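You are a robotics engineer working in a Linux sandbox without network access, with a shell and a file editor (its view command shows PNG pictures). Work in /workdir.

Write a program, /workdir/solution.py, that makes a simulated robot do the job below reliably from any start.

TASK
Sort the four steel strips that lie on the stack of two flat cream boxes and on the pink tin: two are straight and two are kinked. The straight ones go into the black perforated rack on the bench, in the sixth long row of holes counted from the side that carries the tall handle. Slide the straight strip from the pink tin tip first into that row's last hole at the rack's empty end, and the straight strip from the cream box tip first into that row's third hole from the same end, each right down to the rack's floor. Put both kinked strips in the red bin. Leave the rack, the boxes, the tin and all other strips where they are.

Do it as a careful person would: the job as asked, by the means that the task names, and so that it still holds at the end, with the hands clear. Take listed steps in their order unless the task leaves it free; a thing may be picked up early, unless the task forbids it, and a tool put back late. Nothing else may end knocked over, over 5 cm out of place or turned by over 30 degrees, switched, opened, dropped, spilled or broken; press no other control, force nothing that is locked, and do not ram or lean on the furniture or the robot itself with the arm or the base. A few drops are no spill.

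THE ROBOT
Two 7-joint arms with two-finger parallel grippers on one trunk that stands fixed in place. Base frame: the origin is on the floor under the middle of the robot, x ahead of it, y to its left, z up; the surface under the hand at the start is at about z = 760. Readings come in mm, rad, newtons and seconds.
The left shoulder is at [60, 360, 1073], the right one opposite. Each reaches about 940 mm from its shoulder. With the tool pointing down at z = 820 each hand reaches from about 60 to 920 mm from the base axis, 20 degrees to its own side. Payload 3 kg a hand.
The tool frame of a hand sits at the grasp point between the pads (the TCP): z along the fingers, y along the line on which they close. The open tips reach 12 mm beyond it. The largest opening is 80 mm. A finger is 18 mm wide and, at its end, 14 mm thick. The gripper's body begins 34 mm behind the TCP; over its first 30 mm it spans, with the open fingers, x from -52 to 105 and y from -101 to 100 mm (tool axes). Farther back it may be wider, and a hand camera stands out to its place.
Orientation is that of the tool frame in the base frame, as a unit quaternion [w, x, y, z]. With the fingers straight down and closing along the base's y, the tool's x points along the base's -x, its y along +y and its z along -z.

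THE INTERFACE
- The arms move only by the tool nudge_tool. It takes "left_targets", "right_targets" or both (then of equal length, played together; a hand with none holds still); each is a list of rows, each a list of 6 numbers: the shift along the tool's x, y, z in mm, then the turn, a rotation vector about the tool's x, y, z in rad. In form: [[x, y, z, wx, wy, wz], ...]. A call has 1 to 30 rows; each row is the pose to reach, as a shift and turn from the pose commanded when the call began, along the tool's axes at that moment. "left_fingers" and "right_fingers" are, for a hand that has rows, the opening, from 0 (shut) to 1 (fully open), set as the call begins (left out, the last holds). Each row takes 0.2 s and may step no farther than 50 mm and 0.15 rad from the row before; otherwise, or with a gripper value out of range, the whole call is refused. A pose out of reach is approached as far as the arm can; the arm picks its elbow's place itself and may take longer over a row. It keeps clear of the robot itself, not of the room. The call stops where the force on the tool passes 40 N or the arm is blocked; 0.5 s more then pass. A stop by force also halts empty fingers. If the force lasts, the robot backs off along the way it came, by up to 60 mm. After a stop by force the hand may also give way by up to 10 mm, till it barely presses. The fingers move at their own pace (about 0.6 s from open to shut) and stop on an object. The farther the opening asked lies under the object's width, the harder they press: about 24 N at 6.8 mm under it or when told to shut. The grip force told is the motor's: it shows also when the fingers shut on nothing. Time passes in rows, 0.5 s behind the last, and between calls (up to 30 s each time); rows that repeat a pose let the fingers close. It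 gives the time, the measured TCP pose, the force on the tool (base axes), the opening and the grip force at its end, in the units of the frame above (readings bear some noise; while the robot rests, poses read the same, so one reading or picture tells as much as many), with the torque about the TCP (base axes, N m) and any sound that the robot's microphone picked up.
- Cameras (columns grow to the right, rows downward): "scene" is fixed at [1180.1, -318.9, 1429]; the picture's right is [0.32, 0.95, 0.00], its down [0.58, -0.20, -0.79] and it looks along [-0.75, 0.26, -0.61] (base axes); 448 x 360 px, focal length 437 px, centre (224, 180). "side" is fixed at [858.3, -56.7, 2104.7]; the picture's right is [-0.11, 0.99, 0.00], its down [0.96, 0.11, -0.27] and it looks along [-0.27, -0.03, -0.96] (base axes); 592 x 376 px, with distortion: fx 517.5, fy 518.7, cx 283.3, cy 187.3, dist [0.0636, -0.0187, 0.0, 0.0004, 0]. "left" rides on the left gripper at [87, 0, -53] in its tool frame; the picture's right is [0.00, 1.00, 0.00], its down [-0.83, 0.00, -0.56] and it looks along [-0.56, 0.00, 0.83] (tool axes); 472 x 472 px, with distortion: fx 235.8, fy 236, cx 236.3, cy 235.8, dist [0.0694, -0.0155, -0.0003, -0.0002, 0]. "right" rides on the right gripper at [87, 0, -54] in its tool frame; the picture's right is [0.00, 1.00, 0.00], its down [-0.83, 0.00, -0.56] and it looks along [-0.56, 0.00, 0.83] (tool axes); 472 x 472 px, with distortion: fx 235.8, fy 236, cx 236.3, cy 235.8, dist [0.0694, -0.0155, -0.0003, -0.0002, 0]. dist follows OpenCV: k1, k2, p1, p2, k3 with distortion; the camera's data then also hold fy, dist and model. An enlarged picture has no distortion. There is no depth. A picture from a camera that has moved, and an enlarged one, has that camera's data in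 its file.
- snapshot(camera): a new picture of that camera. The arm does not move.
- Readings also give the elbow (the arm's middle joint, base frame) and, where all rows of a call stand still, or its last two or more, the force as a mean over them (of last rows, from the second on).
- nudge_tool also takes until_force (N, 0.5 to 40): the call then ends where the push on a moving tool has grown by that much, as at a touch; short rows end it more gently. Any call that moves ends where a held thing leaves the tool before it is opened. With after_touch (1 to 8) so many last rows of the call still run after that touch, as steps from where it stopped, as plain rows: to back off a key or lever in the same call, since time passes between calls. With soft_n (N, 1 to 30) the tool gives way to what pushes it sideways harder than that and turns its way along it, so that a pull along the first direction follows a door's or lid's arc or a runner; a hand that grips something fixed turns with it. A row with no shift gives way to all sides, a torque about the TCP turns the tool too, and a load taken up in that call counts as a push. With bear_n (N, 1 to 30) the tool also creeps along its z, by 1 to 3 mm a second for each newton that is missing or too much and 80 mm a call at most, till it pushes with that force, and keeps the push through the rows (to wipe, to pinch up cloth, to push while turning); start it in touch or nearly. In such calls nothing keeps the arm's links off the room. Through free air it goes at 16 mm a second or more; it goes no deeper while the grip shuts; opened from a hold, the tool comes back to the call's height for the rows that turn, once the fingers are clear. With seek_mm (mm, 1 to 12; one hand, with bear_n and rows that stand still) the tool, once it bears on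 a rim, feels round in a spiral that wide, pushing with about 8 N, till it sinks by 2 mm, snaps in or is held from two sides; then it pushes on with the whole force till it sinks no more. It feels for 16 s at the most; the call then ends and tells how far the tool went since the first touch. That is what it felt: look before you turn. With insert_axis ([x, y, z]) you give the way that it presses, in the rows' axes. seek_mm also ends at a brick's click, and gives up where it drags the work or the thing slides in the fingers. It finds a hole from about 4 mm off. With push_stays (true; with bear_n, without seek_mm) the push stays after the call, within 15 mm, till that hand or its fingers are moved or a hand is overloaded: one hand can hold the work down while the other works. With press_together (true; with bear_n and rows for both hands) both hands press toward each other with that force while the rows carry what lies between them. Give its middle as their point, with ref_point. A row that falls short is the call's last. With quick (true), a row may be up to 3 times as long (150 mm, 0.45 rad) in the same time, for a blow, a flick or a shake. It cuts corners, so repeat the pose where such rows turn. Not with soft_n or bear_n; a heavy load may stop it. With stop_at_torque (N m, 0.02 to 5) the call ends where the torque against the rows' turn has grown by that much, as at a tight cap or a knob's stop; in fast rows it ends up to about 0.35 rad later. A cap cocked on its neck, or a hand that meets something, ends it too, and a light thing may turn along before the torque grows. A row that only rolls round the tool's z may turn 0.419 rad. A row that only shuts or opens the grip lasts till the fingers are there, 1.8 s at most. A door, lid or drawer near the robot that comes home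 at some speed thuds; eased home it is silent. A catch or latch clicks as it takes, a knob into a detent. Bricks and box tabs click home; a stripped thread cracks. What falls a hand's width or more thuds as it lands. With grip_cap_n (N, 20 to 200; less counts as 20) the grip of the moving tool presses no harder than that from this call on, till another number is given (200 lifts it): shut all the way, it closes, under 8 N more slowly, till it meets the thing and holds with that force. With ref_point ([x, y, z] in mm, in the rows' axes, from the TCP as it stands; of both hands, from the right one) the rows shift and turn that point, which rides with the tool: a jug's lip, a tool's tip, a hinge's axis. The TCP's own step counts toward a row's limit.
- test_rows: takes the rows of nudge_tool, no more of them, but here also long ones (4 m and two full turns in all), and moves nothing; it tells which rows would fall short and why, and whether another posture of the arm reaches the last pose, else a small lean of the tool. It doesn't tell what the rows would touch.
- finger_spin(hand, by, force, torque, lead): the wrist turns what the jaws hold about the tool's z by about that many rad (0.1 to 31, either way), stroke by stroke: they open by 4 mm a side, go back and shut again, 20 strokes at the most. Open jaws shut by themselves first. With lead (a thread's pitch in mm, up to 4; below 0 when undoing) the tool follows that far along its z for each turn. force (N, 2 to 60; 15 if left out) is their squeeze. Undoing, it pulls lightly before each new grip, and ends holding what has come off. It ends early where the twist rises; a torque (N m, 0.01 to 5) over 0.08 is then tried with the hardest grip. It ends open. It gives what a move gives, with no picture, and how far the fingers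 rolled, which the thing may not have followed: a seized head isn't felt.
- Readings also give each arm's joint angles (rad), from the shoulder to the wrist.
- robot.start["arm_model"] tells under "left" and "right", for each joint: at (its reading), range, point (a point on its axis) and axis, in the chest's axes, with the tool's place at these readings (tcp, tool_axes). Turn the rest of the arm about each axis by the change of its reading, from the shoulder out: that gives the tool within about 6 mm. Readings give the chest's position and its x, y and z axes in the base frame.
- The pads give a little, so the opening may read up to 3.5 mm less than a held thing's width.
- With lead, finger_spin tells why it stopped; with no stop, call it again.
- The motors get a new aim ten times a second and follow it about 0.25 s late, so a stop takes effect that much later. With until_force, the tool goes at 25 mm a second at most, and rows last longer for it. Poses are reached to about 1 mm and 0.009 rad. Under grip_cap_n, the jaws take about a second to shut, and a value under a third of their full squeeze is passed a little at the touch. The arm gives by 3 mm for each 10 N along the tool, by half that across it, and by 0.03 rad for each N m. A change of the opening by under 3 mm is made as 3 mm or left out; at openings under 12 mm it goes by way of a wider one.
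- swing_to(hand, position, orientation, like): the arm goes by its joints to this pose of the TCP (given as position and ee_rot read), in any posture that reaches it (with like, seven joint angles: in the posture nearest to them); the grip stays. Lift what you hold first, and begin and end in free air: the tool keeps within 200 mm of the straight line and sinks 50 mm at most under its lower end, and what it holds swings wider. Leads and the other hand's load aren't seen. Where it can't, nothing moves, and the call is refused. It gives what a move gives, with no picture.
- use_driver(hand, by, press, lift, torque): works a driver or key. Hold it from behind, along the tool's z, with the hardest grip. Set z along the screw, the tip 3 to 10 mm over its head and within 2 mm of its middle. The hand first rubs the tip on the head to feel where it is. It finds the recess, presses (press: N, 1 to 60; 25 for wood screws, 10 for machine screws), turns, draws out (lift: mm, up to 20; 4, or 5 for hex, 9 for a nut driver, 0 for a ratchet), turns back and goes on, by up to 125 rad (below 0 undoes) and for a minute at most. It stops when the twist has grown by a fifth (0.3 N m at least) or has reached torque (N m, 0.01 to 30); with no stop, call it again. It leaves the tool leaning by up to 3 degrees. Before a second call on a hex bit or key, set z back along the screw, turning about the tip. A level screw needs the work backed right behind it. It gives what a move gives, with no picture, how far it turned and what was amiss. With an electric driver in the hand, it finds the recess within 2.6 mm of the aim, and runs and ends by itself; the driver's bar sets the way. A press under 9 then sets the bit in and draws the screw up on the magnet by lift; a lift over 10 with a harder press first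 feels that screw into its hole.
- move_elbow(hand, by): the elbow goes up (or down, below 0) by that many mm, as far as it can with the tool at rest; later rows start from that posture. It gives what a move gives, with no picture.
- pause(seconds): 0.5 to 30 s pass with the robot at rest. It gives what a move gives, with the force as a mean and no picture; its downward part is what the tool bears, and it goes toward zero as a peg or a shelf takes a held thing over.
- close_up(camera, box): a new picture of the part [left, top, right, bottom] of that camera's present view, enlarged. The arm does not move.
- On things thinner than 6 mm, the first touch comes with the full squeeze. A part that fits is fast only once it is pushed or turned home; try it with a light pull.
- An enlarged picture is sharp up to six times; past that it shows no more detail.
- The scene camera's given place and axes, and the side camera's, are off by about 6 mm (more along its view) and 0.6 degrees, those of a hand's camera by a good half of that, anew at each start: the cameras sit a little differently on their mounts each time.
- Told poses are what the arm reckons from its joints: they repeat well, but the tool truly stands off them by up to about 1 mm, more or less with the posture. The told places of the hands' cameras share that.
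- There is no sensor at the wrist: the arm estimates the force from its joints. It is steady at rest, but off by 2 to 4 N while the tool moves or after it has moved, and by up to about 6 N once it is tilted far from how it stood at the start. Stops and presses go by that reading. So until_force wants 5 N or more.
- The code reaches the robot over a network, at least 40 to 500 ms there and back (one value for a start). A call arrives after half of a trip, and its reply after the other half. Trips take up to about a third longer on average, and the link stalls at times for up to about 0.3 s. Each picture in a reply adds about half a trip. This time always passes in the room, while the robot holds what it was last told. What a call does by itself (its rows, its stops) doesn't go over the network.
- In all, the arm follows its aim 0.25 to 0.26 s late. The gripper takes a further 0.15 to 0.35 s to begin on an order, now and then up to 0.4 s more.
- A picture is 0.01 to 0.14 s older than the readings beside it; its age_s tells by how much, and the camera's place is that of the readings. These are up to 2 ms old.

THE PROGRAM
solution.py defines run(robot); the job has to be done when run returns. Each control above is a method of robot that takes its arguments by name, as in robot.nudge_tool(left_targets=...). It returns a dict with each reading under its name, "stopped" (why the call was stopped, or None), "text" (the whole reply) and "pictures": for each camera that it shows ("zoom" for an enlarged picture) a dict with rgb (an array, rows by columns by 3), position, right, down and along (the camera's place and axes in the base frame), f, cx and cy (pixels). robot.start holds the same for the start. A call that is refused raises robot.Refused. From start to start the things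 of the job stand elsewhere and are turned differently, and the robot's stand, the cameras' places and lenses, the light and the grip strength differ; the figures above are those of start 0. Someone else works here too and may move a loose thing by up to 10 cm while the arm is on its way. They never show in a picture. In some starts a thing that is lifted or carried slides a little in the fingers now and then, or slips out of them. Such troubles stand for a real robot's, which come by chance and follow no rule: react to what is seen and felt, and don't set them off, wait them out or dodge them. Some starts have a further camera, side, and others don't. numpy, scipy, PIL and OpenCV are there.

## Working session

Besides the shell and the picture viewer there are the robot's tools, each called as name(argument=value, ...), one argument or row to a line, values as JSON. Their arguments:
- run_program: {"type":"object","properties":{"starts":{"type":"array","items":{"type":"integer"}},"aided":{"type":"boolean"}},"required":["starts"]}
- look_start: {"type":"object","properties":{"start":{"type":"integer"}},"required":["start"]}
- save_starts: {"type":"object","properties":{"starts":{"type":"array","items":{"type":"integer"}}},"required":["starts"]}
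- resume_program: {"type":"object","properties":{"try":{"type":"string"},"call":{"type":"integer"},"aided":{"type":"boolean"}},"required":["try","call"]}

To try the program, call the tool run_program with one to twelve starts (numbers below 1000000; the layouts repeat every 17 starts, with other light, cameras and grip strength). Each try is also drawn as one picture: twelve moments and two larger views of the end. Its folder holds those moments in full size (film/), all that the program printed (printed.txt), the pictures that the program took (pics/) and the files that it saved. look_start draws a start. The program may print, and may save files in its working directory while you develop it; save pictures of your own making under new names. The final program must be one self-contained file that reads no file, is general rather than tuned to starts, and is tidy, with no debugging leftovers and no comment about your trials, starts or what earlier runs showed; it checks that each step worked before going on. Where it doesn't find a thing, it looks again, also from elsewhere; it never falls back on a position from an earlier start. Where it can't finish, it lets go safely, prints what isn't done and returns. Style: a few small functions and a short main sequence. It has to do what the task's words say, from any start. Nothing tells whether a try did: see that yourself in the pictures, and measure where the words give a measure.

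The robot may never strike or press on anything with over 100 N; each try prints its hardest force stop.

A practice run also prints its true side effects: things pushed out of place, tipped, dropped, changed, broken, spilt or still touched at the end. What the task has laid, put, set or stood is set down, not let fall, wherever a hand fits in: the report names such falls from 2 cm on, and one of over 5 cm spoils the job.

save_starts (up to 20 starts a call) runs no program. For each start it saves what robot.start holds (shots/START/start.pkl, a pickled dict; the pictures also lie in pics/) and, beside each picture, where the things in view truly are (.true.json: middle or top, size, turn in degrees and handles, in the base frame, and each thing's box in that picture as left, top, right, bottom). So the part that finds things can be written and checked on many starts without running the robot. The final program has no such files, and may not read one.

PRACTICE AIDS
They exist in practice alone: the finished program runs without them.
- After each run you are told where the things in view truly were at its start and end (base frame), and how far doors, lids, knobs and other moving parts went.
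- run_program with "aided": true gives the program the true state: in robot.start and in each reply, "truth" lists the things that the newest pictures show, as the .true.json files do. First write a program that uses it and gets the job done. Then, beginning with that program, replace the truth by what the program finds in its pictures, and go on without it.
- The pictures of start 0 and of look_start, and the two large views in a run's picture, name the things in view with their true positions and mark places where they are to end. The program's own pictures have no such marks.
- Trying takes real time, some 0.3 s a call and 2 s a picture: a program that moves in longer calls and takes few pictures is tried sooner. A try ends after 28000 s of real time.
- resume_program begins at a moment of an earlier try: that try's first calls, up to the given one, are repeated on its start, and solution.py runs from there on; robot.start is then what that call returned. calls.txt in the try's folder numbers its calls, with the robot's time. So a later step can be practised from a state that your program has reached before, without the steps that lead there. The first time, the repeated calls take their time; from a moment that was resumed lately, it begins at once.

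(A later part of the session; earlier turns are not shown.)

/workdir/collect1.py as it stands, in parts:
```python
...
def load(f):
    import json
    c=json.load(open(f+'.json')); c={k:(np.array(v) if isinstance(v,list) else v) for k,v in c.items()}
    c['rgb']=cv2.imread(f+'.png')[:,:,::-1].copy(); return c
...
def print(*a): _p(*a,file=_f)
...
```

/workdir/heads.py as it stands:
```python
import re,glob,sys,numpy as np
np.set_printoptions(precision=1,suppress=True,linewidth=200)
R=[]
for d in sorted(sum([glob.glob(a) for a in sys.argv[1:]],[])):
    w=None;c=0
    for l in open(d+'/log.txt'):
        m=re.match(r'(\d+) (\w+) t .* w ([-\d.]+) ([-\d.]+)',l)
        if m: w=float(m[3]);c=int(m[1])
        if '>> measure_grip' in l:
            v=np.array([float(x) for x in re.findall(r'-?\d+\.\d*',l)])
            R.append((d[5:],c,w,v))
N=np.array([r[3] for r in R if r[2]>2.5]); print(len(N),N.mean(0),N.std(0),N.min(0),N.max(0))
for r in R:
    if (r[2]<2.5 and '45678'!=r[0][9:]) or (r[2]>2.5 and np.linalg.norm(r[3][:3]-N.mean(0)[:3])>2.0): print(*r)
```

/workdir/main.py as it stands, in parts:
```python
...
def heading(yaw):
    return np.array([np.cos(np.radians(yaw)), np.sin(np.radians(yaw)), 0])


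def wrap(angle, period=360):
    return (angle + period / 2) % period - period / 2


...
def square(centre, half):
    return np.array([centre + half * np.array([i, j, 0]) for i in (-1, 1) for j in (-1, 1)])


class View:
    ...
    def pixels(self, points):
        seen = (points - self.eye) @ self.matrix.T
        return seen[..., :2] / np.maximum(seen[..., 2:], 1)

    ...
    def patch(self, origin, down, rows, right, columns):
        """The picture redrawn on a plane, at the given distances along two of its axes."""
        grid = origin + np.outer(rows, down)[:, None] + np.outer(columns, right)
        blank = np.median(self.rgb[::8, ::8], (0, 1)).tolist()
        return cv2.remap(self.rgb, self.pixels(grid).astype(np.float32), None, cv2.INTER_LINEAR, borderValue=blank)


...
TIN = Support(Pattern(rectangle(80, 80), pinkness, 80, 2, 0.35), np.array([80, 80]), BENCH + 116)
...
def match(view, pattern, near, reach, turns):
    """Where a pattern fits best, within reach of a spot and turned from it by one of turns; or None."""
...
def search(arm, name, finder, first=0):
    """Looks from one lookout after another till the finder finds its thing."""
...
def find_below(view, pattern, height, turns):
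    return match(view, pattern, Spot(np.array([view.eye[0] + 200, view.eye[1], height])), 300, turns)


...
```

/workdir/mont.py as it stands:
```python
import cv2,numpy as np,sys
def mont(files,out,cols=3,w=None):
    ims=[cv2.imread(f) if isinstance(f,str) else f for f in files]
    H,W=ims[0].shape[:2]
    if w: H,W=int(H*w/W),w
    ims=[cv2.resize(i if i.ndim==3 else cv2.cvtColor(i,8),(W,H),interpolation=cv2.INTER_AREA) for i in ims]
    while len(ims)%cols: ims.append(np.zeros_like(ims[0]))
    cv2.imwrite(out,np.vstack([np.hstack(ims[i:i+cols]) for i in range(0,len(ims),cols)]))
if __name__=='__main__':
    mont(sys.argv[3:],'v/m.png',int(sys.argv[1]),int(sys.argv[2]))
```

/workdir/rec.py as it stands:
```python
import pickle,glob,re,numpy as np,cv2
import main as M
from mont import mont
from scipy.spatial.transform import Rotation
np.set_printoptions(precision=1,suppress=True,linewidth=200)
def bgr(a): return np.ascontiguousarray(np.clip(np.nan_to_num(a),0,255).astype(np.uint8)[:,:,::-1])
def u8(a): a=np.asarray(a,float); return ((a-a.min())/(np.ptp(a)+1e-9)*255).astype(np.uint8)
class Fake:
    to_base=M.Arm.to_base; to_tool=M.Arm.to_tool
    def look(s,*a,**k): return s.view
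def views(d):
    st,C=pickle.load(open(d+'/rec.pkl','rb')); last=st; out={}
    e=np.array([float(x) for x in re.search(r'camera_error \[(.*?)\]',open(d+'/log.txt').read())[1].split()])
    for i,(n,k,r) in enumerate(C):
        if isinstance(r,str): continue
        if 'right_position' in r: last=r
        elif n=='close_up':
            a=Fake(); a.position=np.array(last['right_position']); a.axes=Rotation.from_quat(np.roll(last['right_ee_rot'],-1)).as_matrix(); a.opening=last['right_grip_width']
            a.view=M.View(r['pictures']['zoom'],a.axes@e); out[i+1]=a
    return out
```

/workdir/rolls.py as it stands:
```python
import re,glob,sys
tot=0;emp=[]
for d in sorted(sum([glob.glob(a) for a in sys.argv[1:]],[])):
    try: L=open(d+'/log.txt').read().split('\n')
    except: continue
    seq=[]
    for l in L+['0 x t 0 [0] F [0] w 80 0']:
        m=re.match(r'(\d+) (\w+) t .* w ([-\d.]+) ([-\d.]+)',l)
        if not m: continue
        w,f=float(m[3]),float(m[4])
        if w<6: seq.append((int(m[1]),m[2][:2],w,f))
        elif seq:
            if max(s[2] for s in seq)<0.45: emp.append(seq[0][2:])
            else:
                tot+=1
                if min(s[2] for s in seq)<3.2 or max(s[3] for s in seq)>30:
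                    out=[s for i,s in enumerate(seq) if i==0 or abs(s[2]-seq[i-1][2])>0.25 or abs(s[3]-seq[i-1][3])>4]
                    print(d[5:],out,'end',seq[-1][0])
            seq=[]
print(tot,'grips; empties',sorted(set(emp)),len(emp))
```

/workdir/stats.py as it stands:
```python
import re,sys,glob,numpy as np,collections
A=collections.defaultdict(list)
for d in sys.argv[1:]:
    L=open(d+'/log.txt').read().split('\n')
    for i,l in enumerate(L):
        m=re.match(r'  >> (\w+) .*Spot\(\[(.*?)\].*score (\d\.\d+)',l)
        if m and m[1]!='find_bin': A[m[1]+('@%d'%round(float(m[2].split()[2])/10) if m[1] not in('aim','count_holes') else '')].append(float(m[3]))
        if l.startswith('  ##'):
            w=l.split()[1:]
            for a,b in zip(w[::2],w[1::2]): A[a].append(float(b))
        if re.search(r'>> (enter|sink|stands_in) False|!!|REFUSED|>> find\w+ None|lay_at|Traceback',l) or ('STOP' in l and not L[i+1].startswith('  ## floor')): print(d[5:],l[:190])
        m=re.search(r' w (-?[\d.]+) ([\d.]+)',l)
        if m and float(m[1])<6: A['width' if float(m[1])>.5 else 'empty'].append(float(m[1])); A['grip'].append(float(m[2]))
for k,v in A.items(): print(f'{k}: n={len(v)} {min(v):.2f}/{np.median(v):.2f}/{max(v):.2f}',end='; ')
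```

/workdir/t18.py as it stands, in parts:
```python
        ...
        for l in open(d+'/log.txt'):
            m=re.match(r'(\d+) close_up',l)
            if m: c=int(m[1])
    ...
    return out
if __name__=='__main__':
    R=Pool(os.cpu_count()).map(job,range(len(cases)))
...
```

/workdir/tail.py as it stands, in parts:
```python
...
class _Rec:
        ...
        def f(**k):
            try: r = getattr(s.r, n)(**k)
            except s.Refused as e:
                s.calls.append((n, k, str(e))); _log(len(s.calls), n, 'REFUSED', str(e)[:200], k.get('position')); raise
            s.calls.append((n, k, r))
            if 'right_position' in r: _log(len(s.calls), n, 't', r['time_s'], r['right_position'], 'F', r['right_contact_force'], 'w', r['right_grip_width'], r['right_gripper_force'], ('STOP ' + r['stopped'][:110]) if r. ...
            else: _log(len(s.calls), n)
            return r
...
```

run_program(
  starts=[833877,336900,916890,566453,841157,264654,948616,258791,376739,920536,58436,464687],
)

```text
start 833877: the program ran to its end; ended at 240 s after 132 calls; force stops 0; side effects: none; picture: runs/033_start833877/film.png
truly, at the start (base frame, mm): steel strip middle [567.0, 40.0, 877.0], turned 0.0 degrees; rack hole 48 in row 6 top [817.0, 21.0, 790.0], turned -88.0 degrees; steel strip middle [484.0, 295.0, 857.0], turned 0.0 degrees; rack hole 46 in row 6 top [816.0, 47.0, 790.0], turned -88.0 degrees; kinked reject strip middle [484.0, 145.0, 857.0], turned 0.0 degrees; red reject bin middle [578.0, -354.0, 822.0], turned 41.0 degrees; kinked reject strip middle [484.0, 215.0, 857.0], turned 0.0 degrees; flat packing box middle [560.0, 280.0, 832.0], turned -90.0 degrees; perforated coating rack middle [796.0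, 334.0, 1189.0], turned -88.0 degrees; lid middle [570.0, 50.0, 867.0], turned -90.0 degrees; flat packing box middle [560.0, 280.0, 784.0], turned -90.0 degrees; tea tin middle [570.0, 50.0, 816.0], turned -90.0 degrees; steel strip middle [817.0, 480.0, 841.0], turned 32.0 degrees; steel strip middle [835.0, 471.0, 841.0], turned 92.0 degrees; steel strip middle [840.0, 461.0, 841.0], turned 152.0 degrees; steel strip middle [822.0, 491.0, 841.0], turned 92.0 degrees
truly, at the end (base frame, mm): steel strip middle [820.0, 15.0, 841.0], turned 117.0 degrees; rack hole 48 in row 6 top [817.0, 21.0, 790.0], turned -88.0 degrees; steel strip middle [822.0, 50.0, 841.0], turned -152.0 degrees; rack hole 46 in row 6 top [816.0, 47.0, 790.0], turned -88.0 degrees; kinked reject strip middle [586.0, -363.0, 766.0], turned 37.0 degrees; red reject bin middle [578.0, -354.0, 822.0], turned 41.0 degrees; kinked reject strip middle [583.0, -362.0, 765.0], turned 26.0 degrees; steel strip middle [786.0, -154.0, 761.0], turned 57.0 degrees; steel strip middle [809.0, -151.0, 761.0], turned 64.0 degrees; steel strip middle [795.0, -116.0, 761.0], turned 49.0 degrees; steel strip middle [842.0, -146.0, 761.0], turned 70.0 degrees; steel strip middle [800.0, -88.0, 761.0], turned 36.0 degrees; lid middle [570.0, 50.0, 867.0], turned -90.0 degrees

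start 336900: the program ran to its end; ended at 241 s after 124 calls; force stops 0; side effects: none; picture: runs/033_start336900/film.png
truly, at the start (base frame, mm): steel strip middle [517.0, -10.0, 877.0], turned 0.0 degrees; rack hole 48 in row 6 top [767.0, -29.0, 790.0], turned -88.0 degrees; steel strip middle [434.0, 245.0, 857.0], turned 0.0 degrees; rack hole 46 in row 6 top [766.0, -3.0, 790.0], turned -88.0 degrees; kinked reject strip middle [434.0, 95.0, 857.0], turned 0.0 degrees; red reject bin middle [581.0, -225.0, 822.0], turned -94.0 degrees; kinked reject strip middle [434.0, 165.0, 857.0], turned 0.0 degrees; flat packing box middle [510.0, 230.0, 832.0], turned -90.0 degrees; lid middle [520.0, 0.0, 867.0], turned -90.0 degrees; flat packing box middle [510.0, 230.0, 784.0], turned -90.0 degrees; perforated coating rack middle [746.0, 284.0, 1189.0], turned -88.0 degrees; tea tin middle [520.0, 0.0, 816.0], turned -90.0 degrees; steel strip middle [736.0, -204.0, 761.0], turned 57.0 degrees
truly, at the end (base frame, mm): steel strip middle [767.0, -35.0, 841.0], turned 84.0 degrees; rack hole 48 in row 6 top [767.0, -29.0, 790.0], turned -88.0 degrees; steel strip middle [761.0, -6.0, 841.0], turned 29.0 degrees; rack hole 46 in row 6 top [766.0, -3.0, 790.0], turned -88.0 degrees; kinked reject strip middle [585.0, -221.0, 766.0], turned 78.0 degrees; red reject bin middle [581.0, -225.0, 823.0], turned -94.0 degrees; kinked reject strip middle [585.0, -224.0, 765.0], turned 67.0 degrees; steel strip middle [736.0, -204.0, 761.0], turned 57.0 degrees; lid middle [520.0, 0.0, 867.0], turned -90.0 degrees; steel strip middle [759.0, -201.0, 761.0], turned 64.0 degrees; steel strip middle [745.0, -166.0, 761.0], turned 49.0 degrees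; steel strip middle [750.0, -138.0, 761.0], turned 36.0 degrees; steel strip middle [792.0, -196.0, 761.0], turned 70.0 degrees; tea tin middle [520.0, 0.0, 816.0], turned -90.0 degrees; steel strip middle [846.0, -244.0, 761.0], turned -8.0 degrees; steel strip middle [840.0, -124.0, 761.0], turned 11.0 degrees

start 916890: the program ran to its end; ended at 234 s after 127 calls; force stops 0; side effects: none; picture: runs/033_start916890/film.png
truly, at the start (base frame, mm): steel strip middle [567.0, -60.0, 877.0], turned 0.0 degrees; rack hole 48 in row 6 top [817.0, -79.0, 790.0], turned -88.0 degrees; steel strip middle [484.0, 195.0, 857.0], turned 0.0 degrees; rack hole 46 in row 6 top [816.0, -53.0, 790.0], turned -88.0 degrees; kinked reject strip middle [484.0, 45.0, 857.0], turned 0.0 degrees; red reject bin middle [647.0, -472.0, 822.0], turned 97.0 degrees; kinked reject strip middle [484.0, 115.0, 857.0], turned 0.0 degrees; flat packing box middle [560.0, 180.0, 832.0], turned -90.0 degrees; flat packing box middle [560.0, 180.0, 784.0], turned -90.0 degrees; lid middle [570.0, -50.0, 867.0], turned -90.0 degrees; perforated coating rack middle [796.0, 234.0, 1189.0], turned -88.0 degrees; tea tin middle [570.0, -50.0, 816.0], turned -90.0 degrees; steel strip middle [786.0, -254.0, 761.0], turned 57.0 degrees; steel strip middle [795.0, -216.0, 761.0], turned 49.0 degrees; steel strip middle [809.0, -251.0, 761.0], turned 64.0 degrees; steel strip middle [800.0, -188.0, 761.0], turned 36.0 degrees
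truly, at the end (base frame, mm): steel strip middle [817.0, -85.0, 841.0], turned 92.0 degrees; rack hole 48 in row 6 top [817.0, -79.0, 790.0], turned -88.0 degrees; steel strip middle [822.0, -51.0, 841.0], turned -168.0 degrees; rack hole 46 in row 6 top [816.0, -53.0, 790.0], turned -88.0 degrees; kinked reject strip middle [655.0, -468.0, 767.0], turned 95.0 degrees; red reject bin middle [647.0, -472.0, 823.0], turned 97.0 degrees; kinked reject strip middle [659.0, -473.0, 765.0], turned 82.0 degrees; steel strip middle [786.0, -254.0, 761.0], turned 57.0 degrees; steel strip middle [809.0, -251.0, 761.0], turned 64.0 degrees; steel strip middle [842.0, -246.0, 761.0], turned 70.0 degrees; steel strip middle [896.0, -294.0, 761.0], turned -8.0 degrees; steel strip middle [795.0, -216.0, 761.0], turned 49.0 degrees; steel strip middle [800.0, -188.0, 761.0], turned 36.0 degrees; steel strip middle [932.0, -275.0, 761.0], turned -22.0 degrees; steel strip middle [925.0, -236.0, 761.0], turned -6.0 degrees; steel strip middle [954.0, -261.0, 761.0], turned -18.0 degrees

start 566453: the program ran to its end; ended at 251 s after 127 calls; force stops 0; side effects: none; picture: runs/033_start566453/film.png
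truly, at the start (base frame, mm): steel strip middle [517.0, -60.0, 877.0], turned 0.0 degrees; rack hole 48 in row 6 top [767.0, -79.0, 790.0], turned -88.0 degrees; steel strip middle [434.0, 195.0, 857.0], turned 0.0 degrees; rack hole 46 in row 6 top [766.0, -52.0, 790.0], turned -88.0 degrees; kinked reject strip middle [434.0, 45.0, 857.0], turned 0.0 degrees; red reject bin middle [519.0, -386.0, 822.0], turned -88.0 degrees; kinked reject strip middle [434.0, 115.0, 857.0], turned 0.0 degrees; perforated coating rack middle [746.0, 234.0, 1189.0], turned -88.0 degrees; lid middle [520.0, -50.0, 867.0], turned -90.0 degrees; flat packing box middle [510.0, 180.0, 832.0], turned -90.0 degrees; tea tin middle [520.0, -50.0, 816.0], turned -90.0 degrees; steel strip middle [736.0, -254.0, 761.0], turned 57.0 degrees; steel strip middle [767.0, 380.0, 841.0], turned 32.0 degrees; steel strip middle [790.0, 362.0, 841.0], turned 152.0 degrees; steel strip middle [784.0, 371.0, 841.0], turned 92.0 degrees; steel strip middle [745.0, -216.0, 761.0], turned 49.0 degrees
truly, at the end (base frame, mm): steel strip middle [767.0, -85.0, 841.0], turned 84.0 degrees; rack hole 48 in row 6 top [767.0, -79.0, 790.0], turned -88.0 degrees; steel strip middle [761.0, -55.0, 841.0], turned 26.0 degrees; rack hole 46 in row 6 top [766.0, -52.0, 790.0], turned -88.0 degrees; kinked reject strip middle [526.0, -383.0, 765.0], turned 86.0 degrees; red reject bin middle [519.0, -386.0, 822.0], turned -88.0 degrees; kinked reject strip middle [524.0, -386.0, 765.0], turned 70.0 degrees; steel strip middle [736.0, -254.0, 761.0], turned 57.0 degrees; steel strip middle [759.0, -251.0, 761.0], turned 64.0 degrees; steel strip middle [745.0, -216.0, 761.0], turned 49.0 degrees; lid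 middle [520.0, -50.0, 867.0], turned -90.0 degrees; steel strip middle [792.0, -246.0, 761.0], turned 70.0 degrees; steel strip middle [750.0, -187.0, 761.0], turned 36.0 degrees; tea tin middle [520.0, -50.0, 816.0], turned -90.0 degrees; steel strip middle [846.0, -294.0, 761.0], turned -8.0 degrees

start 841157: the program ran to its end; ended at 273 s after 124 calls; force stops 0; side effects: none; picture: runs/033_start841157/film.png
truly, at the start (base frame, mm): steel strip middle [517.0, -10.0, 877.0], turned 0.0 degrees; rack hole 48 in row 6 top [767.0, -29.0, 790.0], turned -88.0 degrees; steel strip middle [434.0, 245.0, 857.0], turned 0.0 degrees; rack hole 46 in row 6 top [766.0, -3.0, 790.0], turned -88.0 degrees; kinked reject strip middle [434.0, 95.0, 857.0], turned 0.0 degrees; red reject bin middle [511.0, -358.0, 822.0], turned -147.0 degrees; kinked reject strip middle [434.0, 165.0, 857.0], turned 0.0 degrees; lid middle [520.0, 0.0, 867.0], turned -90.0 degrees; flat packing box middle [510.0, 230.0, 832.0], turned -90.0 degrees; tea tin middle [520.0, 0.0, 816.0], turned -90.0 degrees; perforated coating rack middle [746.0, 284.0, 1189.0], turned -88.0 degrees; steel strip middle [736.0, -204.0, 761.0], turned 57.0 degrees; steel strip middle [745.0, -166.0, 761.0], turned 49.0 degrees; steel strip middle [750.0, -138.0, 761.0], turned 36.0 degrees; flat packing box middle [510.0, 230.0, 784.0], turned -90.0 degrees; steel strip middle [759.0, -201.0, 761.0], turned 64.0 degrees
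truly, at the end (base frame, mm): steel strip middle [767.0, -35.0, 841.0], turned 86.0 degrees; rack hole 48 in row 6 top [767.0, -29.0, 790.0], turned -88.0 degrees; steel strip middle [760.0, -3.0, 841.0], turned 0.0 degrees; rack hole 46 in row 6 top [766.0, -3.0, 790.0], turned -88.0 degrees; kinked reject strip middle [513.0, -368.0, 766.0], turned 12.0 degrees; red reject bin middle [511.0, -358.0, 822.0], turned -147.0 degrees; kinked reject strip middle [502.0, -347.0, 765.0], turned 27.0 degrees; steel strip middle [736.0, -204.0, 761.0], turned 57.0 degrees; lid middle [520.0, 0.0, 867.0], turned -90.0 degrees; steel strip middle [759.0, -201.0, 761.0], turned 64.0 degrees; steel strip middle [745.0, -166.0, 761.0], turned 49.0 degrees; tea tin middle [520.0, 0.0, 816.0], turned -90.0 degrees; steel strip middle [792.0, -196.0, 761.0], turned 70.0 degrees; steel strip middle [750.0, -138.0, 761.0], turned 36.0 degrees

start 264654: the program ran to its end; ended at 228 s after 124 calls; force stops 0; side effects: none; picture: runs/033_start264654/film.png
truly, at the start (base frame, mm): steel strip middle [517.0, -60.0, 877.0], turned 0.0 degrees; rack hole 48 in row 6 top [767.0, -79.0, 790.0], turned -88.0 degrees; steel strip middle [434.0, 195.0, 857.0], turned 0.0 degrees; rack hole 46 in row 6 top [766.0, -53.0, 790.0], turned -88.0 degrees; kinked reject strip middle [434.0, 45.0, 857.0], turned 0.0 degrees; red reject bin middle [466.0, -331.0, 822.0], turned 130.0 degrees; kinked reject strip middle [434.0, 115.0, 857.0], turned 0.0 degrees; lid middle [520.0, -50.0, 867.0], turned -90.0 degrees; tea tin middle [520.0, -50.0, 816.0], turned -90.0 degrees; flat packing box middle [510.0, 180.0, 832.0], turned -90.0 degrees; perforated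 coating rack middle [746.0, 234.0, 1189.0], turned -88.0 degrees; flat packing box middle [510.0, 180.0, 784.0], turned -90.0 degrees; steel strip middle [736.0, -254.0, 761.0], turned 57.0 degrees; steel strip middle [745.0, -216.0, 761.0], turned 49.0 degrees; steel strip middle [750.0, -188.0, 761.0], turned 36.0 degrees; steel strip middle [759.0, -251.0, 761.0], turned 64.0 degrees
truly, at the end (base frame, mm): steel strip middle [767.0, -85.0, 841.0], turned 84.0 degrees; rack hole 48 in row 6 top [767.0, -79.0, 790.0], turned -88.0 degrees; steel strip middle [762.0, -57.0, 841.0], turned 53.0 degrees; rack hole 46 in row 6 top [766.0, -53.0, 790.0], turned -88.0 degrees; kinked reject strip middle [471.0, -322.0, 765.0], turned 126.0 degrees; red reject bin middle [466.0, -331.0, 822.0], turned 130.0 degrees; kinked reject strip middle [472.0, -324.0, 765.0], turned 111.0 degrees; lid middle [520.0, -50.0, 867.0], turned -90.0 degrees; steel strip middle [736.0, -254.0, 761.0], turned 57.0 degrees; tea tin middle [520.0, -50.0, 816.0], turned -90.0 degrees; steel strip middle [759.0, -251.0, 761.0], turned 64.0 degrees; steel strip middle [745.0, -216.0, 761.0], turned 49.0 degrees; steel strip middle [750.0, -188.0, 761.0], turned 36.0 degrees; steel strip middle [792.0, -246.0, 761.0], turned 70.0 degrees; steel strip middle [846.0, -294.0, 761.0], turned -8.0 degrees

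start 948616: the program ran to its end; ended at 246 s after 127 calls; force stops 0; side effects: none; picture: runs/033_start948616/film.png
truly, at the start (base frame, mm): steel strip middle [517.0, -10.0, 877.0], turned 0.0 degrees; rack hole 48 in row 6 top [767.0, -29.0, 790.0], turned -88.0 degrees; steel strip middle [434.0, 245.0, 857.0], turned 0.0 degrees; rack hole 46 in row 6 top [766.0, -2.0, 790.0], turned -88.0 degrees; kinked reject strip middle [434.0, 95.0, 857.0], turned 0.0 degrees; red reject bin middle [581.0, -341.0, 822.0], turned 90.0 degrees; kinked reject strip middle [434.0, 165.0, 857.0], turned 0.0 degrees; lid middle [520.0, 0.0, 867.0], turned -90.0 degrees; flat packing box middle [510.0, 230.0, 832.0], turned -90.0 degrees; tea tin middle [520.0, 0.0, 816.0], turned -90.0 degrees; perforated coating rack middle [746.0, 284.0, 1189.0], turned -88.0 degrees; flat packing box middle [510.0, 230.0, 784.0], turned -90.0 degrees; steel strip middle [736.0, -204.0, 761.0], turned 57.0 degrees
truly, at the end (base frame, mm): steel strip middle [769.0, -35.0, 841.0], turned 103.0 degrees; rack hole 48 in row 6 top [767.0, -29.0, 790.0], turned -88.0 degrees; steel strip middle [773.0, -3.0, 841.0], turned -177.0 degrees; rack hole 46 in row 6 top [766.0, -2.0, 790.0], turned -88.0 degrees; kinked reject strip middle [592.0, -341.0, 766.0], turned 92.0 degrees; red reject bin middle [581.0, -341.0, 823.0], turned 90.0 degrees; kinked reject strip middle [585.0, -341.0, 765.0], turned 68.0 degrees; steel strip middle [736.0, -204.0, 761.0], turned 57.0 degrees; steel strip middle [759.0, -201.0, 761.0], turned 64.0 degrees; steel strip middle [745.0, -166.0, 761.0], turned 49.0 degrees; steel strip middle [792.0, -196.0, 761.0], turned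 70.0 degrees; steel strip middle [750.0, -137.0, 761.0], turned 36.0 degrees; steel strip middle [846.0, -244.0, 761.0], turned -8.0 degrees; lid middle [520.0, 0.0, 867.0], turned -90.0 degrees; steel strip middle [882.0, -225.0, 761.0], turned -22.0 degrees; steel strip middle [875.0, -185.0, 761.0], turned -6.0 degrees

start 258791: the program ran to its end; ended at 262 s after 130 calls; force stops 0; side effects: none; picture: runs/033_start258791/film.png
truly, at the start (base frame, mm): steel strip middle [567.0, -10.0, 877.0], turned 0.0 degrees; rack hole 48 in row 6 top [817.0, -29.0, 790.0], turned -88.0 degrees; steel strip middle [484.0, 245.0, 857.0], turned 0.0 degrees; rack hole 46 in row 6 top [816.0, -3.0, 790.0], turned -88.0 degrees; kinked reject strip middle [484.0, 95.0, 857.0], turned 0.0 degrees; red reject bin middle [633.0, -279.0, 822.0], turned 174.0 degrees; kinked reject strip middle [484.0, 165.0, 857.0], turned 0.0 degrees; lid middle [570.0, 0.0, 867.0], turned -90.0 degrees; tea tin middle [570.0, 0.0, 816.0], turned -90.0 degrees; perforated coating rack middle [796.0, 284.0, 1189.0], turned -88.0 degrees; flat packing box middle [560.0, 230.0, 832.0], turned -90.0 degrees; flat packing box middle [560.0, 230.0, 784.0], turned -90.0 degrees; steel strip middle [817.0, 430.0, 841.0], turned 32.0 degrees; steel strip middle [840.0, 411.0, 841.0], turned 152.0 degrees; steel strip middle [835.0, 421.0, 841.0], turned 92.0 degrees; steel strip middle [822.0, 441.0, 841.0], turned 92.0 degrees
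truly, at the end (base frame, mm): steel strip middle [817.0, -35.0, 841.0], turned 85.0 degrees; rack hole 48 in row 6 top [817.0, -29.0, 790.0], turned -88.0 degrees; steel strip middle [822.0, 0.0, 841.0], turned -153.0 degrees; rack hole 46 in row 6 top [816.0, -3.0, 790.0], turned -88.0 degrees; kinked reject strip middle [633.0, -289.0, 768.0], turned -22.0 degrees; red reject bin middle [633.0, -279.0, 822.0], turned 174.0 degrees; kinked reject strip middle [638.0, -290.0, 765.0], turned -6.0 degrees; lid middle [570.0, 0.0, 867.0], turned -90.0 degrees; steel strip middle [786.0, -204.0, 761.0], turned 57.0 degrees; steel strip middle [809.0, -201.0, 761.0], turned 64.0 degrees; steel strip middle [795.0, -166.0, 761.0], turned 49.0 degrees; tea tin middle [570.0, 0.0, 816.0], turned -90.0 degrees; steel strip middle [800.0, -138.0, 761.0], turned 36.0 degrees; steel strip middle [842.0, -196.0, 761.0], turned 70.0 degrees; steel strip middle [896.0, -244.0, 761.0], turned -8.0 degrees; steel strip middle [890.0, -124.0, 761.0], turned 11.0 degrees

start 376739: the program ran to its end; ended at 234 s after 133 calls; force stops 0; side effects: none; picture: runs/033_start376739/film.png
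truly, at the start (base frame, mm): steel strip middle [567.0, -10.0, 877.0], turned 0.0 degrees; rack hole 48 in row 6 top [817.0, -29.0, 790.0], turned -88.0 degrees; steel strip middle [484.0, 245.0, 857.0], turned 0.0 degrees; rack hole 46 in row 6 top [816.0, -2.0, 790.0], turned -88.0 degrees; kinked reject strip middle [484.0, 95.0, 857.0], turned 0.0 degrees; red reject bin middle [609.0, -239.0, 822.0], turned 25.0 degrees; kinked reject strip middle [484.0, 165.0, 857.0], turned 0.0 degrees; lid middle [570.0, 0.0, 867.0], turned -90.0 degrees; tea tin middle [570.0, 0.0, 816.0], turned -90.0 degrees; flat packing box middle [560.0, 230.0, 832.0], turned -90.0 degrees; steel strip middle [786.0, -204.0, 761.0], turned 57.0 degrees; steel strip middle [795.0, -166.0, 761.0], turned 49.0 degrees; steel strip middle [800.0, -137.0, 761.0], turned 36.0 degrees; steel strip middle [809.0, -201.0, 761.0], turned 64.0 degrees; perforated coating rack middle [796.0, 284.0, 1189.0], turned -88.0 degrees; steel strip middle [842.0, -196.0, 761.0], turned 70.0 degrees
truly, at the end (base frame, mm): steel strip middle [818.0, -34.0, 841.0], turned 100.0 degrees; rack hole 48 in row 6 top [817.0, -29.0, 790.0], turned -88.0 degrees; steel strip middle [812.0, -5.0, 842.0], turned 20.0 degrees; rack hole 46 in row 6 top [816.0, -2.0, 790.0], turned -88.0 degrees; kinked reject strip middle [615.0, -248.0, 765.0], turned 24.0 degrees; red reject bin middle [609.0, -239.0, 822.0], turned 25.0 degrees; kinked reject strip middle [613.0, -246.0, 765.0], turned 11.0 degrees; lid middle [570.0, 0.0, 867.0], turned -90.0 degrees; tea tin middle [570.0, 0.0, 816.0], turned -90.0 degrees; steel strip middle [786.0, -204.0, 761.0], turned 57.0 degrees; steel strip middle [795.0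, -166.0, 761.0], turned 49.0 degrees; steel strip middle [809.0, -201.0, 761.0], turned 64.0 degrees; steel strip middle [800.0, -137.0, 761.0], turned 36.0 degrees; steel strip middle [842.0, -196.0, 761.0], turned 70.0 degrees; steel strip middle [896.0, -244.0, 761.0], turned -8.0 degrees; steel strip middle [890.0, -123.0, 761.0], turned 11.0 degrees

start 920536: the program ran to its end; ended at 263 s after 127 calls; force stops 0; side effects: none; picture: runs/033_start920536/film.png
truly, at the start (base frame, mm): steel strip middle [517.0, 40.0, 877.0], turned 0.0 degrees; rack hole 48 in row 6 top [767.0, 21.0, 790.0], turned -88.0 degrees; steel strip middle [434.0, 295.0, 857.0], turned 0.0 degrees; rack hole 46 in row 6 top [766.0, 47.0, 790.0], turned -88.0 degrees; kinked reject strip middle [434.0, 145.0, 857.0], turned 0.0 degrees; red reject bin middle [516.0, -327.0, 822.0], turned -102.0 degrees; kinked reject strip middle [434.0, 215.0, 857.0], turned 0.0 degrees; perforated coating rack middle [746.0, 334.0, 1189.0], turned -88.0 degrees; flat packing box middle [510.0, 280.0, 832.0], turned -90.0 degrees; steel strip middle [736.0, -154.0, 761.0], turned 57.0 degrees; lid middle [520.0, 50.0, 867.0], turned -90.0 degrees; steel strip middle [759.0, -151.0, 761.0], turned 64.0 degrees; steel strip middle [745.0, -116.0, 761.0], turned 49.0 degrees; steel strip middle [750.0, -88.0, 761.0], turned 36.0 degrees; steel strip middle [792.0, -146.0, 761.0], turned 70.0 degrees; flat packing box middle [510.0, 280.0, 784.0], turned -90.0 degrees
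truly, at the end (base frame, mm): steel strip middle [767.0, 15.0, 841.0], turned 84.0 degrees; rack hole 48 in row 6 top [767.0, 21.0, 790.0], turned -88.0 degrees; steel strip middle [761.0, 46.0, 841.0], turned 9.0 degrees; rack hole 46 in row 6 top [766.0, 47.0, 790.0], turned -88.0 degrees; kinked reject strip middle [523.0, -329.0, 768.0], turned 67.0 degrees; red reject bin middle [516.0, -327.0, 822.0], turned -102.0 degrees; kinked reject strip middle [523.0, -323.0, 765.0], turned 79.0 degrees; steel strip middle [736.0, -154.0, 761.0], turned 57.0 degrees; steel strip middle [759.0, -151.0, 761.0], turned 64.0 degrees; steel strip middle [745.0, -116.0, 761.0], turned 49.0 degrees; steel strip middle [792.0, -146.0, 761.0], turned 70.0 degrees; lid middle [520.0, 50.0, 867.0], turned -90.0 degrees; steel strip middle [750.0, -88.0, 761.0], turned 36.0 degrees; steel strip middle [846.0, -194.0, 761.0], turned -8.0 degrees

start 58436: the program ran to its end; ended at 257 s after 130 calls; force stops 0; side effects: none; picture: runs/033_start58436/film.png
truly, at the start (base frame, mm): steel strip middle [517.0, -60.0, 877.0], turned 0.0 degrees; rack hole 48 in row 6 top [767.0, -79.0, 790.0], turned -88.0 degrees; steel strip middle [434.0, 195.0, 857.0], turned 0.0 degrees; rack hole 46 in row 6 top [766.0, -53.0, 790.0], turned -88.0 degrees; kinked reject strip middle [434.0, 45.0, 857.0], turned 0.0 degrees; red reject bin middle [486.0, -460.0, 822.0], turned 90.0 degrees; kinked reject strip middle [434.0, 115.0, 857.0], turned 0.0 degrees; perforated coating rack middle [746.0, 234.0, 1189.0], turned -88.0 degrees; flat packing box middle [510.0, 180.0, 832.0], turned -90.0 degrees; lid middle [520.0, -50.0, 867.0], turned -90.0 degrees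; flat packing box middle [510.0, 180.0, 784.0], turned -90.0 degrees; tea tin middle [520.0, -50.0, 816.0], turned -90.0 degrees; steel strip middle [767.0, 380.0, 841.0], turned 32.0 degrees; steel strip middle [790.0, 361.0, 841.0], turned 152.0 degrees; steel strip middle [785.0, 371.0, 841.0], turned 92.0 degrees; steel strip middle [772.0, 391.0, 841.0], turned 92.0 degrees
truly, at the end (base frame, mm): steel strip middle [767.0, -85.0, 841.0], turned 82.0 degrees; rack hole 48 in row 6 top [767.0, -79.0, 790.0], turned -88.0 degrees; steel strip middle [762.0, -55.0, 842.0], turned 32.0 degrees; rack hole 46 in row 6 top [766.0, -53.0, 790.0], turned -88.0 degrees; kinked reject strip middle [482.0, -457.0, 765.0], turned 75.0 degrees; red reject bin middle [486.0, -460.0, 822.0], turned 90.0 degrees; kinked reject strip middle [492.0, -458.0, 765.0], turned 77.0 degrees; steel strip middle [736.0, -254.0, 761.0], turned 57.0 degrees; steel strip middle [759.0, -251.0, 761.0], turned 64.0 degrees; steel strip middle [745.0, -216.0, 761.0], turned 49.0 degrees

start 464687: the program ran to its end; ended at 245 s after 124 calls; force stops 0; side effects: none; picture: runs/033_start464687/film.png
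truly, at the start (base frame, mm): steel strip middle [517.0, -10.0, 877.0], turned 0.0 degrees; rack hole 48 in row 6 top [767.0, -29.0, 790.0], turned -88.0 degrees; steel strip middle [434.0, 245.0, 857.0], turned 0.0 degrees; rack hole 46 in row 6 top [766.0, -2.0, 790.0], turned -88.0 degrees; kinked reject strip middle [434.0, 95.0, 857.0], turned 0.0 degrees; red reject bin middle [502.0, -198.0, 822.0], turned -80.0 degrees; kinked reject strip middle [434.0, 165.0, 857.0], turned 0.0 degrees; flat packing box middle [510.0, 230.0, 832.0], turned -90.0 degrees; perforated coating rack middle [746.0, 284.0, 1189.0], turned -88.0 degrees; flat packing box middle [510.0, 230.0, 784.0], turned -90.0 degrees; lid middle [520.0, 0.0, 867.0], turned -90.0 degrees; tea tin middle [520.0, 0.0, 816.0], turned -90.0 degrees; steel strip middle [767.0, 430.0, 841.0], turned 32.0 degrees; steel strip middle [772.0, 441.0, 841.0], turned 92.0 degrees; steel strip middle [784.0, 421.0, 841.0], turned 92.0 degrees; steel strip middle [790.0, 412.0, 841.0], turned 152.0 degrees
truly, at the end (base frame, mm): steel strip middle [768.0, -34.0, 842.0], turned 106.0 degrees; rack hole 48 in row 6 top [767.0, -29.0, 790.0], turned -88.0 degrees; steel strip middle [772.0, 0.0, 841.0], turned -153.0 degrees; rack hole 46 in row 6 top [766.0, -2.0, 790.0], turned -88.0 degrees; kinked reject strip middle [502.0, -194.0, 765.0], turned 85.0 degrees; red reject bin middle [502.0, -198.0, 822.0], turned -80.0 degrees; kinked reject strip middle [509.0, -196.0, 765.0], turned 85.0 degrees; lid middle [520.0, 0.0, 867.0], turned -90.0 degrees; tea tin middle [520.0, 0.0, 816.0], turned -90.0 degrees; steel strip middle [736.0, -204.0, 761.0], turned 57.0 degrees; steel strip middle [745.0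, -166.0, 761.0], turned 49.0 degrees; steel strip middle [759.0, -201.0, 761.0], turned 64.0 degrees; steel strip middle [750.0, -137.0, 761.0], turned 36.0 degrees; steel strip middle [792.0, -196.0, 761.0], turned 70.0 degrees; steel strip middle [846.0, -244.0, 761.0], turned -8.0 degrees; steel strip middle [840.0, -123.0, 761.0], turned 11.0 degrees
```

```bash
cd /workdir && python stats.py runs/033*; echo; python rolls.py 'runs/033*' | cut -c1-160; python heads.py 'runs/033*'; cat runs/033*/printed.txt
```

```text
033_start833877 57 swing_to REFUSED it found no way there; nothing moved [802.212442777781, 9.243862800623972, 1020.0]
find_top@86: n=48 0.86/1.04/1.17; handle: n=24 0.42/0.56/0.73; find_rack@83: n=24 0.65/0.80/0.88; find_top@88: n=12 0.45/0.69/0.80; neck: n=48 8.17/16.62/36.96; shift: n=48 -1.25/0.00/0.50; examine@88: n=24 0.51/0.57/0.64; overhang876: n=12 9.90/12.95/16.40; ready_strip@88: n=12 0.51/0.56/0.61; width: n=484 0.80/3.30/3.60; grip: n=530 0.00/20.10/34.40; count_holes: n=24 0.72/0.82/0.88; trace80: n=73 0.64/0.75/0.82; aim: n=24 0.57/0.65/0.71; entry: n=24 0.08/0.84/2.28; floor: n=24 -1.30/-0.10/0.30; trace45: n=24 0.26/0.76/0.88; examine@86: n=72 0.69/0.78/0.87; overhang856: n=36 15.20/19.50/23.20; ready_strip@86: n=36 0.70/0.78/0.86; binres: n=48 0.76/1.37/1.85; empty: n=46 0.00/0.00/0.40; 
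033_start258791 [(91, 'nu', 3.6, 18.6), (93, 'nu', 1.3, 12.3), (94, 'sw', 1.0, 17.9), (100, 'nu', 1.3, 18.6)] end 100
033_start264654 [(85, 'nu', 3.1, 21.2)] end 94
033_start336900 [(96, 'nu', 0.8, 0.0)] end 97
033_start833877 [(18, 'nu', 3.3, 20.0), (35, 'nu', 1.5, 11.9)] end 35
033_start841157 [(51, 'nu', 3.4, 20.3)] end 68
033_start841157 [(85, 'nu', 3.4, 20.3), (94, 'nu', 1.1, 19.0)] end 94
033_start920536 [(88, 'nu', 3.5, 19.8), (91, 'sw', 3.2, 18.8), (93, 'sw', 1.0, 25.8)] end 97
033_start948616 [(18, 'nu', 3.3, 23.3), (23, 'sw', 1.3, 22.2)] end 35
033_start948616 [(54, 'nu', 3.4, 23.6), (67, 'nu', 3.1, 23.0)] end 71
033_start948616 [(113, 'nu', 3.4, 22.8), (118, 'sw', 1.1, 20.6)] end 122
49 grips; empties [(0.0, 0.1), (0.0, 1.9), (0.0, 2.4), (0.0, 4.4), (0.0, 12.0), (0.0, 12.2), (0.0, 12.3), (0.0, 12.8), (0.0, 14.6), (0.0, 14.8), (0.0, 15.5), (0
47 [-4.8  0.2  3.2 72.3  0.2 73.8] [0.5 0.5 0.5 1.1 0.6 1.1] [-5.9 -0.7  2.1 69.6 -1.1 71.9] [-3.9  1.3  4.  74.2  1.5 77.1]
033_start948616 24 1.3 [-5.  -0.1  3.  69.9 -0.2 75.8]
033_start948616 27 1.3 [-5.  -0.4  3.  70.6 -0.9 75.1]
```

```bash
cd /workdir && cat > t20.py <<'E'
import re,glob,os
from rec import *
if not os.path.exists('tins.pkl'):
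    T=[]
    for d in sorted(sum([glob.glob('runs/'+p+'*') for p in ('015','019','025','029','033')],[])):
        for l in open(d+'/log.txt'):
            m=re.match(r'(\d+) close_up',l)
            if m: c=int(m[1])
            m=re.search(r'find_top Spot\(.* 876\. *\].*score ([\d.]+)',l)
            if m: T.append((float(m[1]),d,views(d)[c].view)); break
    pickle.dump(T,open('tins.pkl','wb'))
T=sorted(pickle.load(open('tins.pkl','rb')),key=lambda t:t[0])
if __name__=='__main__':
    print([t[0] for t in T])
    for s,d,v in T[:5]+T[-2:]:
        t=M.find_below(v,M.TIN.pattern,876,range(-90,90,3))
        print(s,d,t.place,np.median(v.patch(t.place,M.heading(0),np.arange(-30,30),M.heading(90),np.arange(-30,30)),(0,1)))
    mont([bgr(t[2].rgb) for t in T[:2]+T[-1:]],'o1.png',3,420)
E
python t20.py
```

```text
[0.45, 0.46, 0.51, 0.54, 0.59, 0.66, 0.67, 0.67, 0.67, 0.67, 0.67, 0.68, 0.68, 0.69, 0.69, 0.69, 0.69, 0.69, 0.69, 0.7, 0.71, 0.71, 0.72, 0.72, 0.72, 0.72, 0.72, 0.73, 0.73, 0.73, 0.73, 0.74, 0.74, 0.74, 0.74, 0.74, 0.74, 0.75, 0.75, 0.75, 0.75, 0.76, 0.76, 0.77, 0.77, 0.77, 0.78, 0.78, 0.78, 0.78, 0.78, 0.78, 0.79, 0.8]
0.45 runs/033_start920536 [515.2  51.3 876. ] [254. 197. 221.]
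0.46 runs/033_start948616 [518.8   1.9 876. ] [201. 158. 173.]
0.51 runs/033_start566453 [524.7 -48.9 876. ] [254. 190. 222.]
0.54 runs/033_start264654 [516.1 -47.3 876. ] [233. 183. 209.]
0.59 runs/025_start81234 [561.3 -45.1 876. ] [254. 192. 213.]
0.79 runs/015_start1013 [565.8  48.  876. ] [232. 148. 181.]
0.8 runs/033_start833877 [570.5  47.9 876. ] [223. 135. 158.]
```

View /workdir/o1.png

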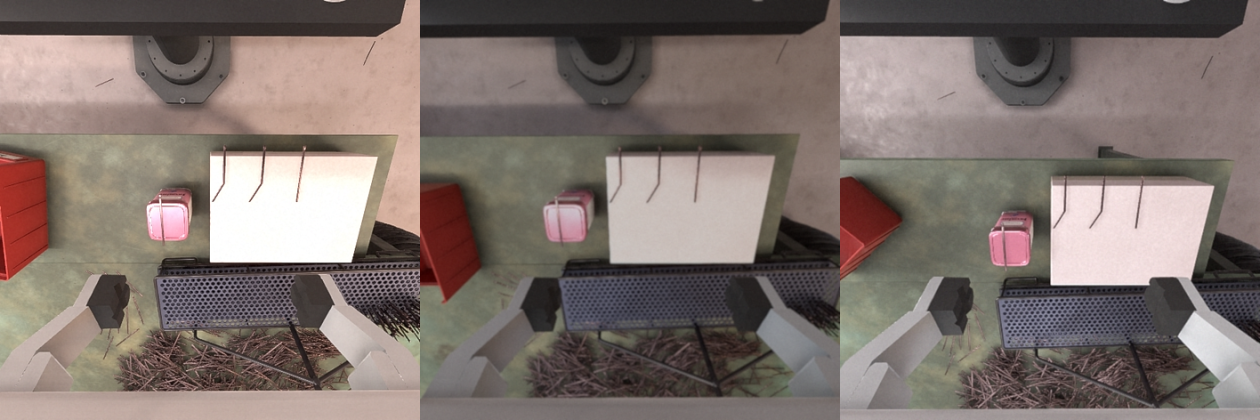

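```bash
cd /workdir && cat > t21.py <<'E'
from t20 import *
import copy
out=[]
def false(v,place):
    w=copy.copy(v); w.rgb=v.rgb.copy()
    pts=np.vstack([M.square(place,50),M.square(place-M.UP*116,50)])
    cv2.fillConvexPoly(w.rgb,cv2.convexHull(v.pixels(pts).astype(np.int32)),(90,100,70))
    return M.find_below(w,M.TIN.pattern._replace(least=-1),876,range(-90,90,10))
for s,d,v in T:
    t=M.find_below(v,M.TIN.pattern,876,range(-90,90,10))
    V=views(d); seen=set()
    for c,a in V.items():
        key=tuple(np.round(a.position[:2]/40))
        if abs(a.position[2]-1180)<5 and key not in seen:
            seen.add(key); f=false(a.view,t.place); out.append((round(f.score,2),d[5:],c,f.place[:2].round()))
print(len(out)); [print(o) for o in sorted(out,key=lambda o:-o[0])[:6]]
E
python t21.py
```

```text
227
(0.68, '033_start264654', 89, array([ 425., -344.]))
(0.68, '033_start264654', 114, array([ 425., -344.]))
(0.67, '029_start210550', 92, array([ 544., -279.]))
(0.64, '019_start1024', 88, array([ 465., -361.]))
(0.64, '029_start210550', 117, array([ 542., -278.]))
(0.62, '033_start920536', 92, array([ 546., -320.]))
```

```bash
cd /workdir && cat >> t21.py <<'E'
print([o[0] for o in sorted(out,key=lambda o:-o[0])[:40]])
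print('first lookouts',sorted([o for o in out if o[2]<50],key=lambda o:-o[0])[:4])
ims=[]
for s,d,c,p in [sorted(out,key=lambda o:-o[0])[i] for i in (0,2,3)]:
    v=views('runs/'+d)[c].view; ims.append(bgr(v.rgb)); print(np.median(v.patch(np.r_[p,876],M.heading(0),np.arange(-30,30),M.heading(90),np.arange(-30,30)),(0,1)))
mont(ims,'o1.png',3,420)
E
python t21.py | tail -5
```

```text
[0.68, 0.68, 0.67, 0.64, 0.64, 0.62, 0.62, 0.61, 0.61, 0.6, 0.6, 0.59, 0.59, 0.59, 0.59, 0.58, 0.58, 0.58, 0.57, 0.57, 0.56, 0.56, 0.55, 0.55, 0.55, 0.54, 0.54, 0.54, 0.54, 0.54, 0.54, 0.53, 0.53, 0.53, 0.53, 0.53, 0.53, 0.53, 0.52, 0.51]
first lookouts [(0.47, '019_start1022', 7, array([ 606., -204.])), (0.45, '029_start401253', 7, array([ 608., -205.])), (0.44, '025_start123456', 7, array([ 611., -203.])), (0.44, '029_start401253', 40, array([ 609., -205.]))]
[178. 102. 101.]
[181. 101. 100.]
[194.  96. 101.]
```

View /workdir/o1.png

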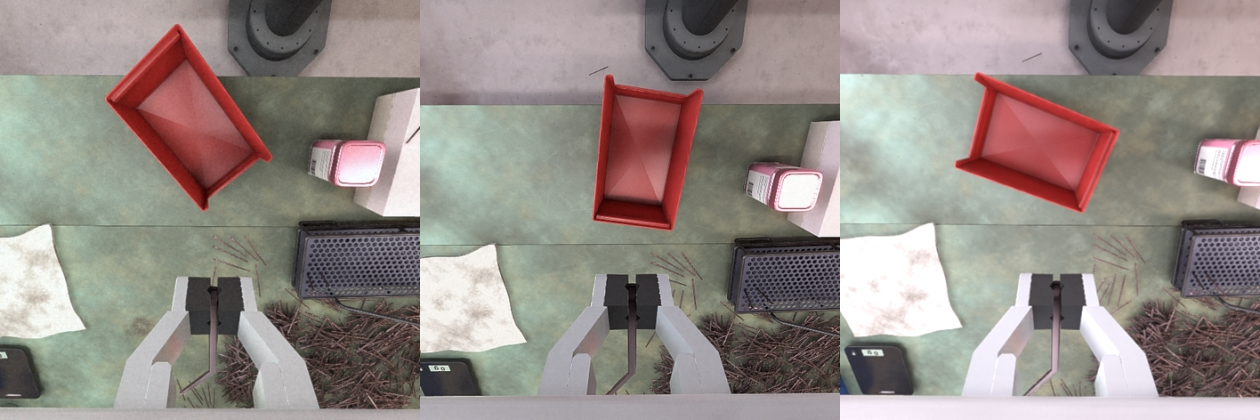

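```bash
cd /workdir && cat > t22.py <<'E'
from t20 import *
import copy
if not os.path.exists('notin.pkl'):
    N=[]
    for s,d,v in T:
        t=M.find_below(v,M.TIN.pattern,876,range(-90,90,10)); seen=set()
        for c,a in views(d).items():
            key=tuple(np.round(a.position[:2]/40))
            if abs(a.position[2]-1180)<5 and key not in seen:
                seen.add(key); w=copy.copy(a.view); w.rgb=w.rgb.copy()
                pts=np.vstack([M.square(t.place,50),M.square(t.place-M.UP*116,50)])
                cv2.fillConvexPoly(w.rgb,cv2.convexHull(w.pixels(pts).astype(np.int32)),(90,100,70)); N.append(w)
    pickle.dump(N,open('notin.pkl','wb'))
N=pickle.load(open('notin.pkl','rb'))
for a,b,c in [(60,.35,30),(40,.5,30),(40,.55,20),(30,.55,20),(30,.55,30),(40,.6,15)]:
    def f(rgb):
        r,g,bl=cv2.split(rgb.astype(np.float32)); return np.clip(np.minimum((r-g)/a,(bl-b*r)/c),0,1)
    P=M.TIN.pattern._replace(feature=f,least=-1)
    tr=[M.find_below(v,P,876,range(-45,45,15)) for _,_,v in T]
    err=np.array([[min(t.place[0]-520,t.place[0]-570,key=abs),M.wrap(t.place[1],50)] for t in tr])
    fa=sorted(M.find_below(v,P,876,range(-45,45,15)).score for v in N)
    print(a,b,c,'true',['%.2f'%s for s in sorted(t.score for t in tr)[:4]],'false',['%.2f'%s for s in fa[-4:]],'err',err.min(0),err.max(0))
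E
python t22.py
```

```text
60 0.35 30 true ['0.45', '0.46', '0.51', '0.53'] false ['0.62', '0.65', '0.66', '0.66'] err [-10.7  -2.1] [4.7 3.8]
40 0.5 30 true ['0.47', '0.53', '0.55', '0.55'] false ['0.32', '0.33', '0.35', '0.35'] err [-4.7 -3.9] [4.7 3.6]
40 0.55 20 true ['0.48', '0.53', '0.53', '0.54'] false ['0.32', '0.32', '0.32', '0.32'] err [-4.2 -3.9] [4.7 3.6]
30 0.55 20 true ['0.46', '0.48', '0.49', '0.52'] false ['0.43', '0.43', '0.43', '0.43'] err [-4.2 -4.2] [5.2 3.6]
30 0.55 30 true ['0.31', '0.32', '0.43', '0.46'] false ['0.43', '0.43', '0.43', '0.43'] err [-3.1 -4.2] [8.7 3.3]
40 0.6 15 true ['0.32', '0.33', '0.49', '0.53'] false ['0.32', '0.32', '0.32', '0.32'] err [-4.2 -4.2] [4.7 3.6]
```

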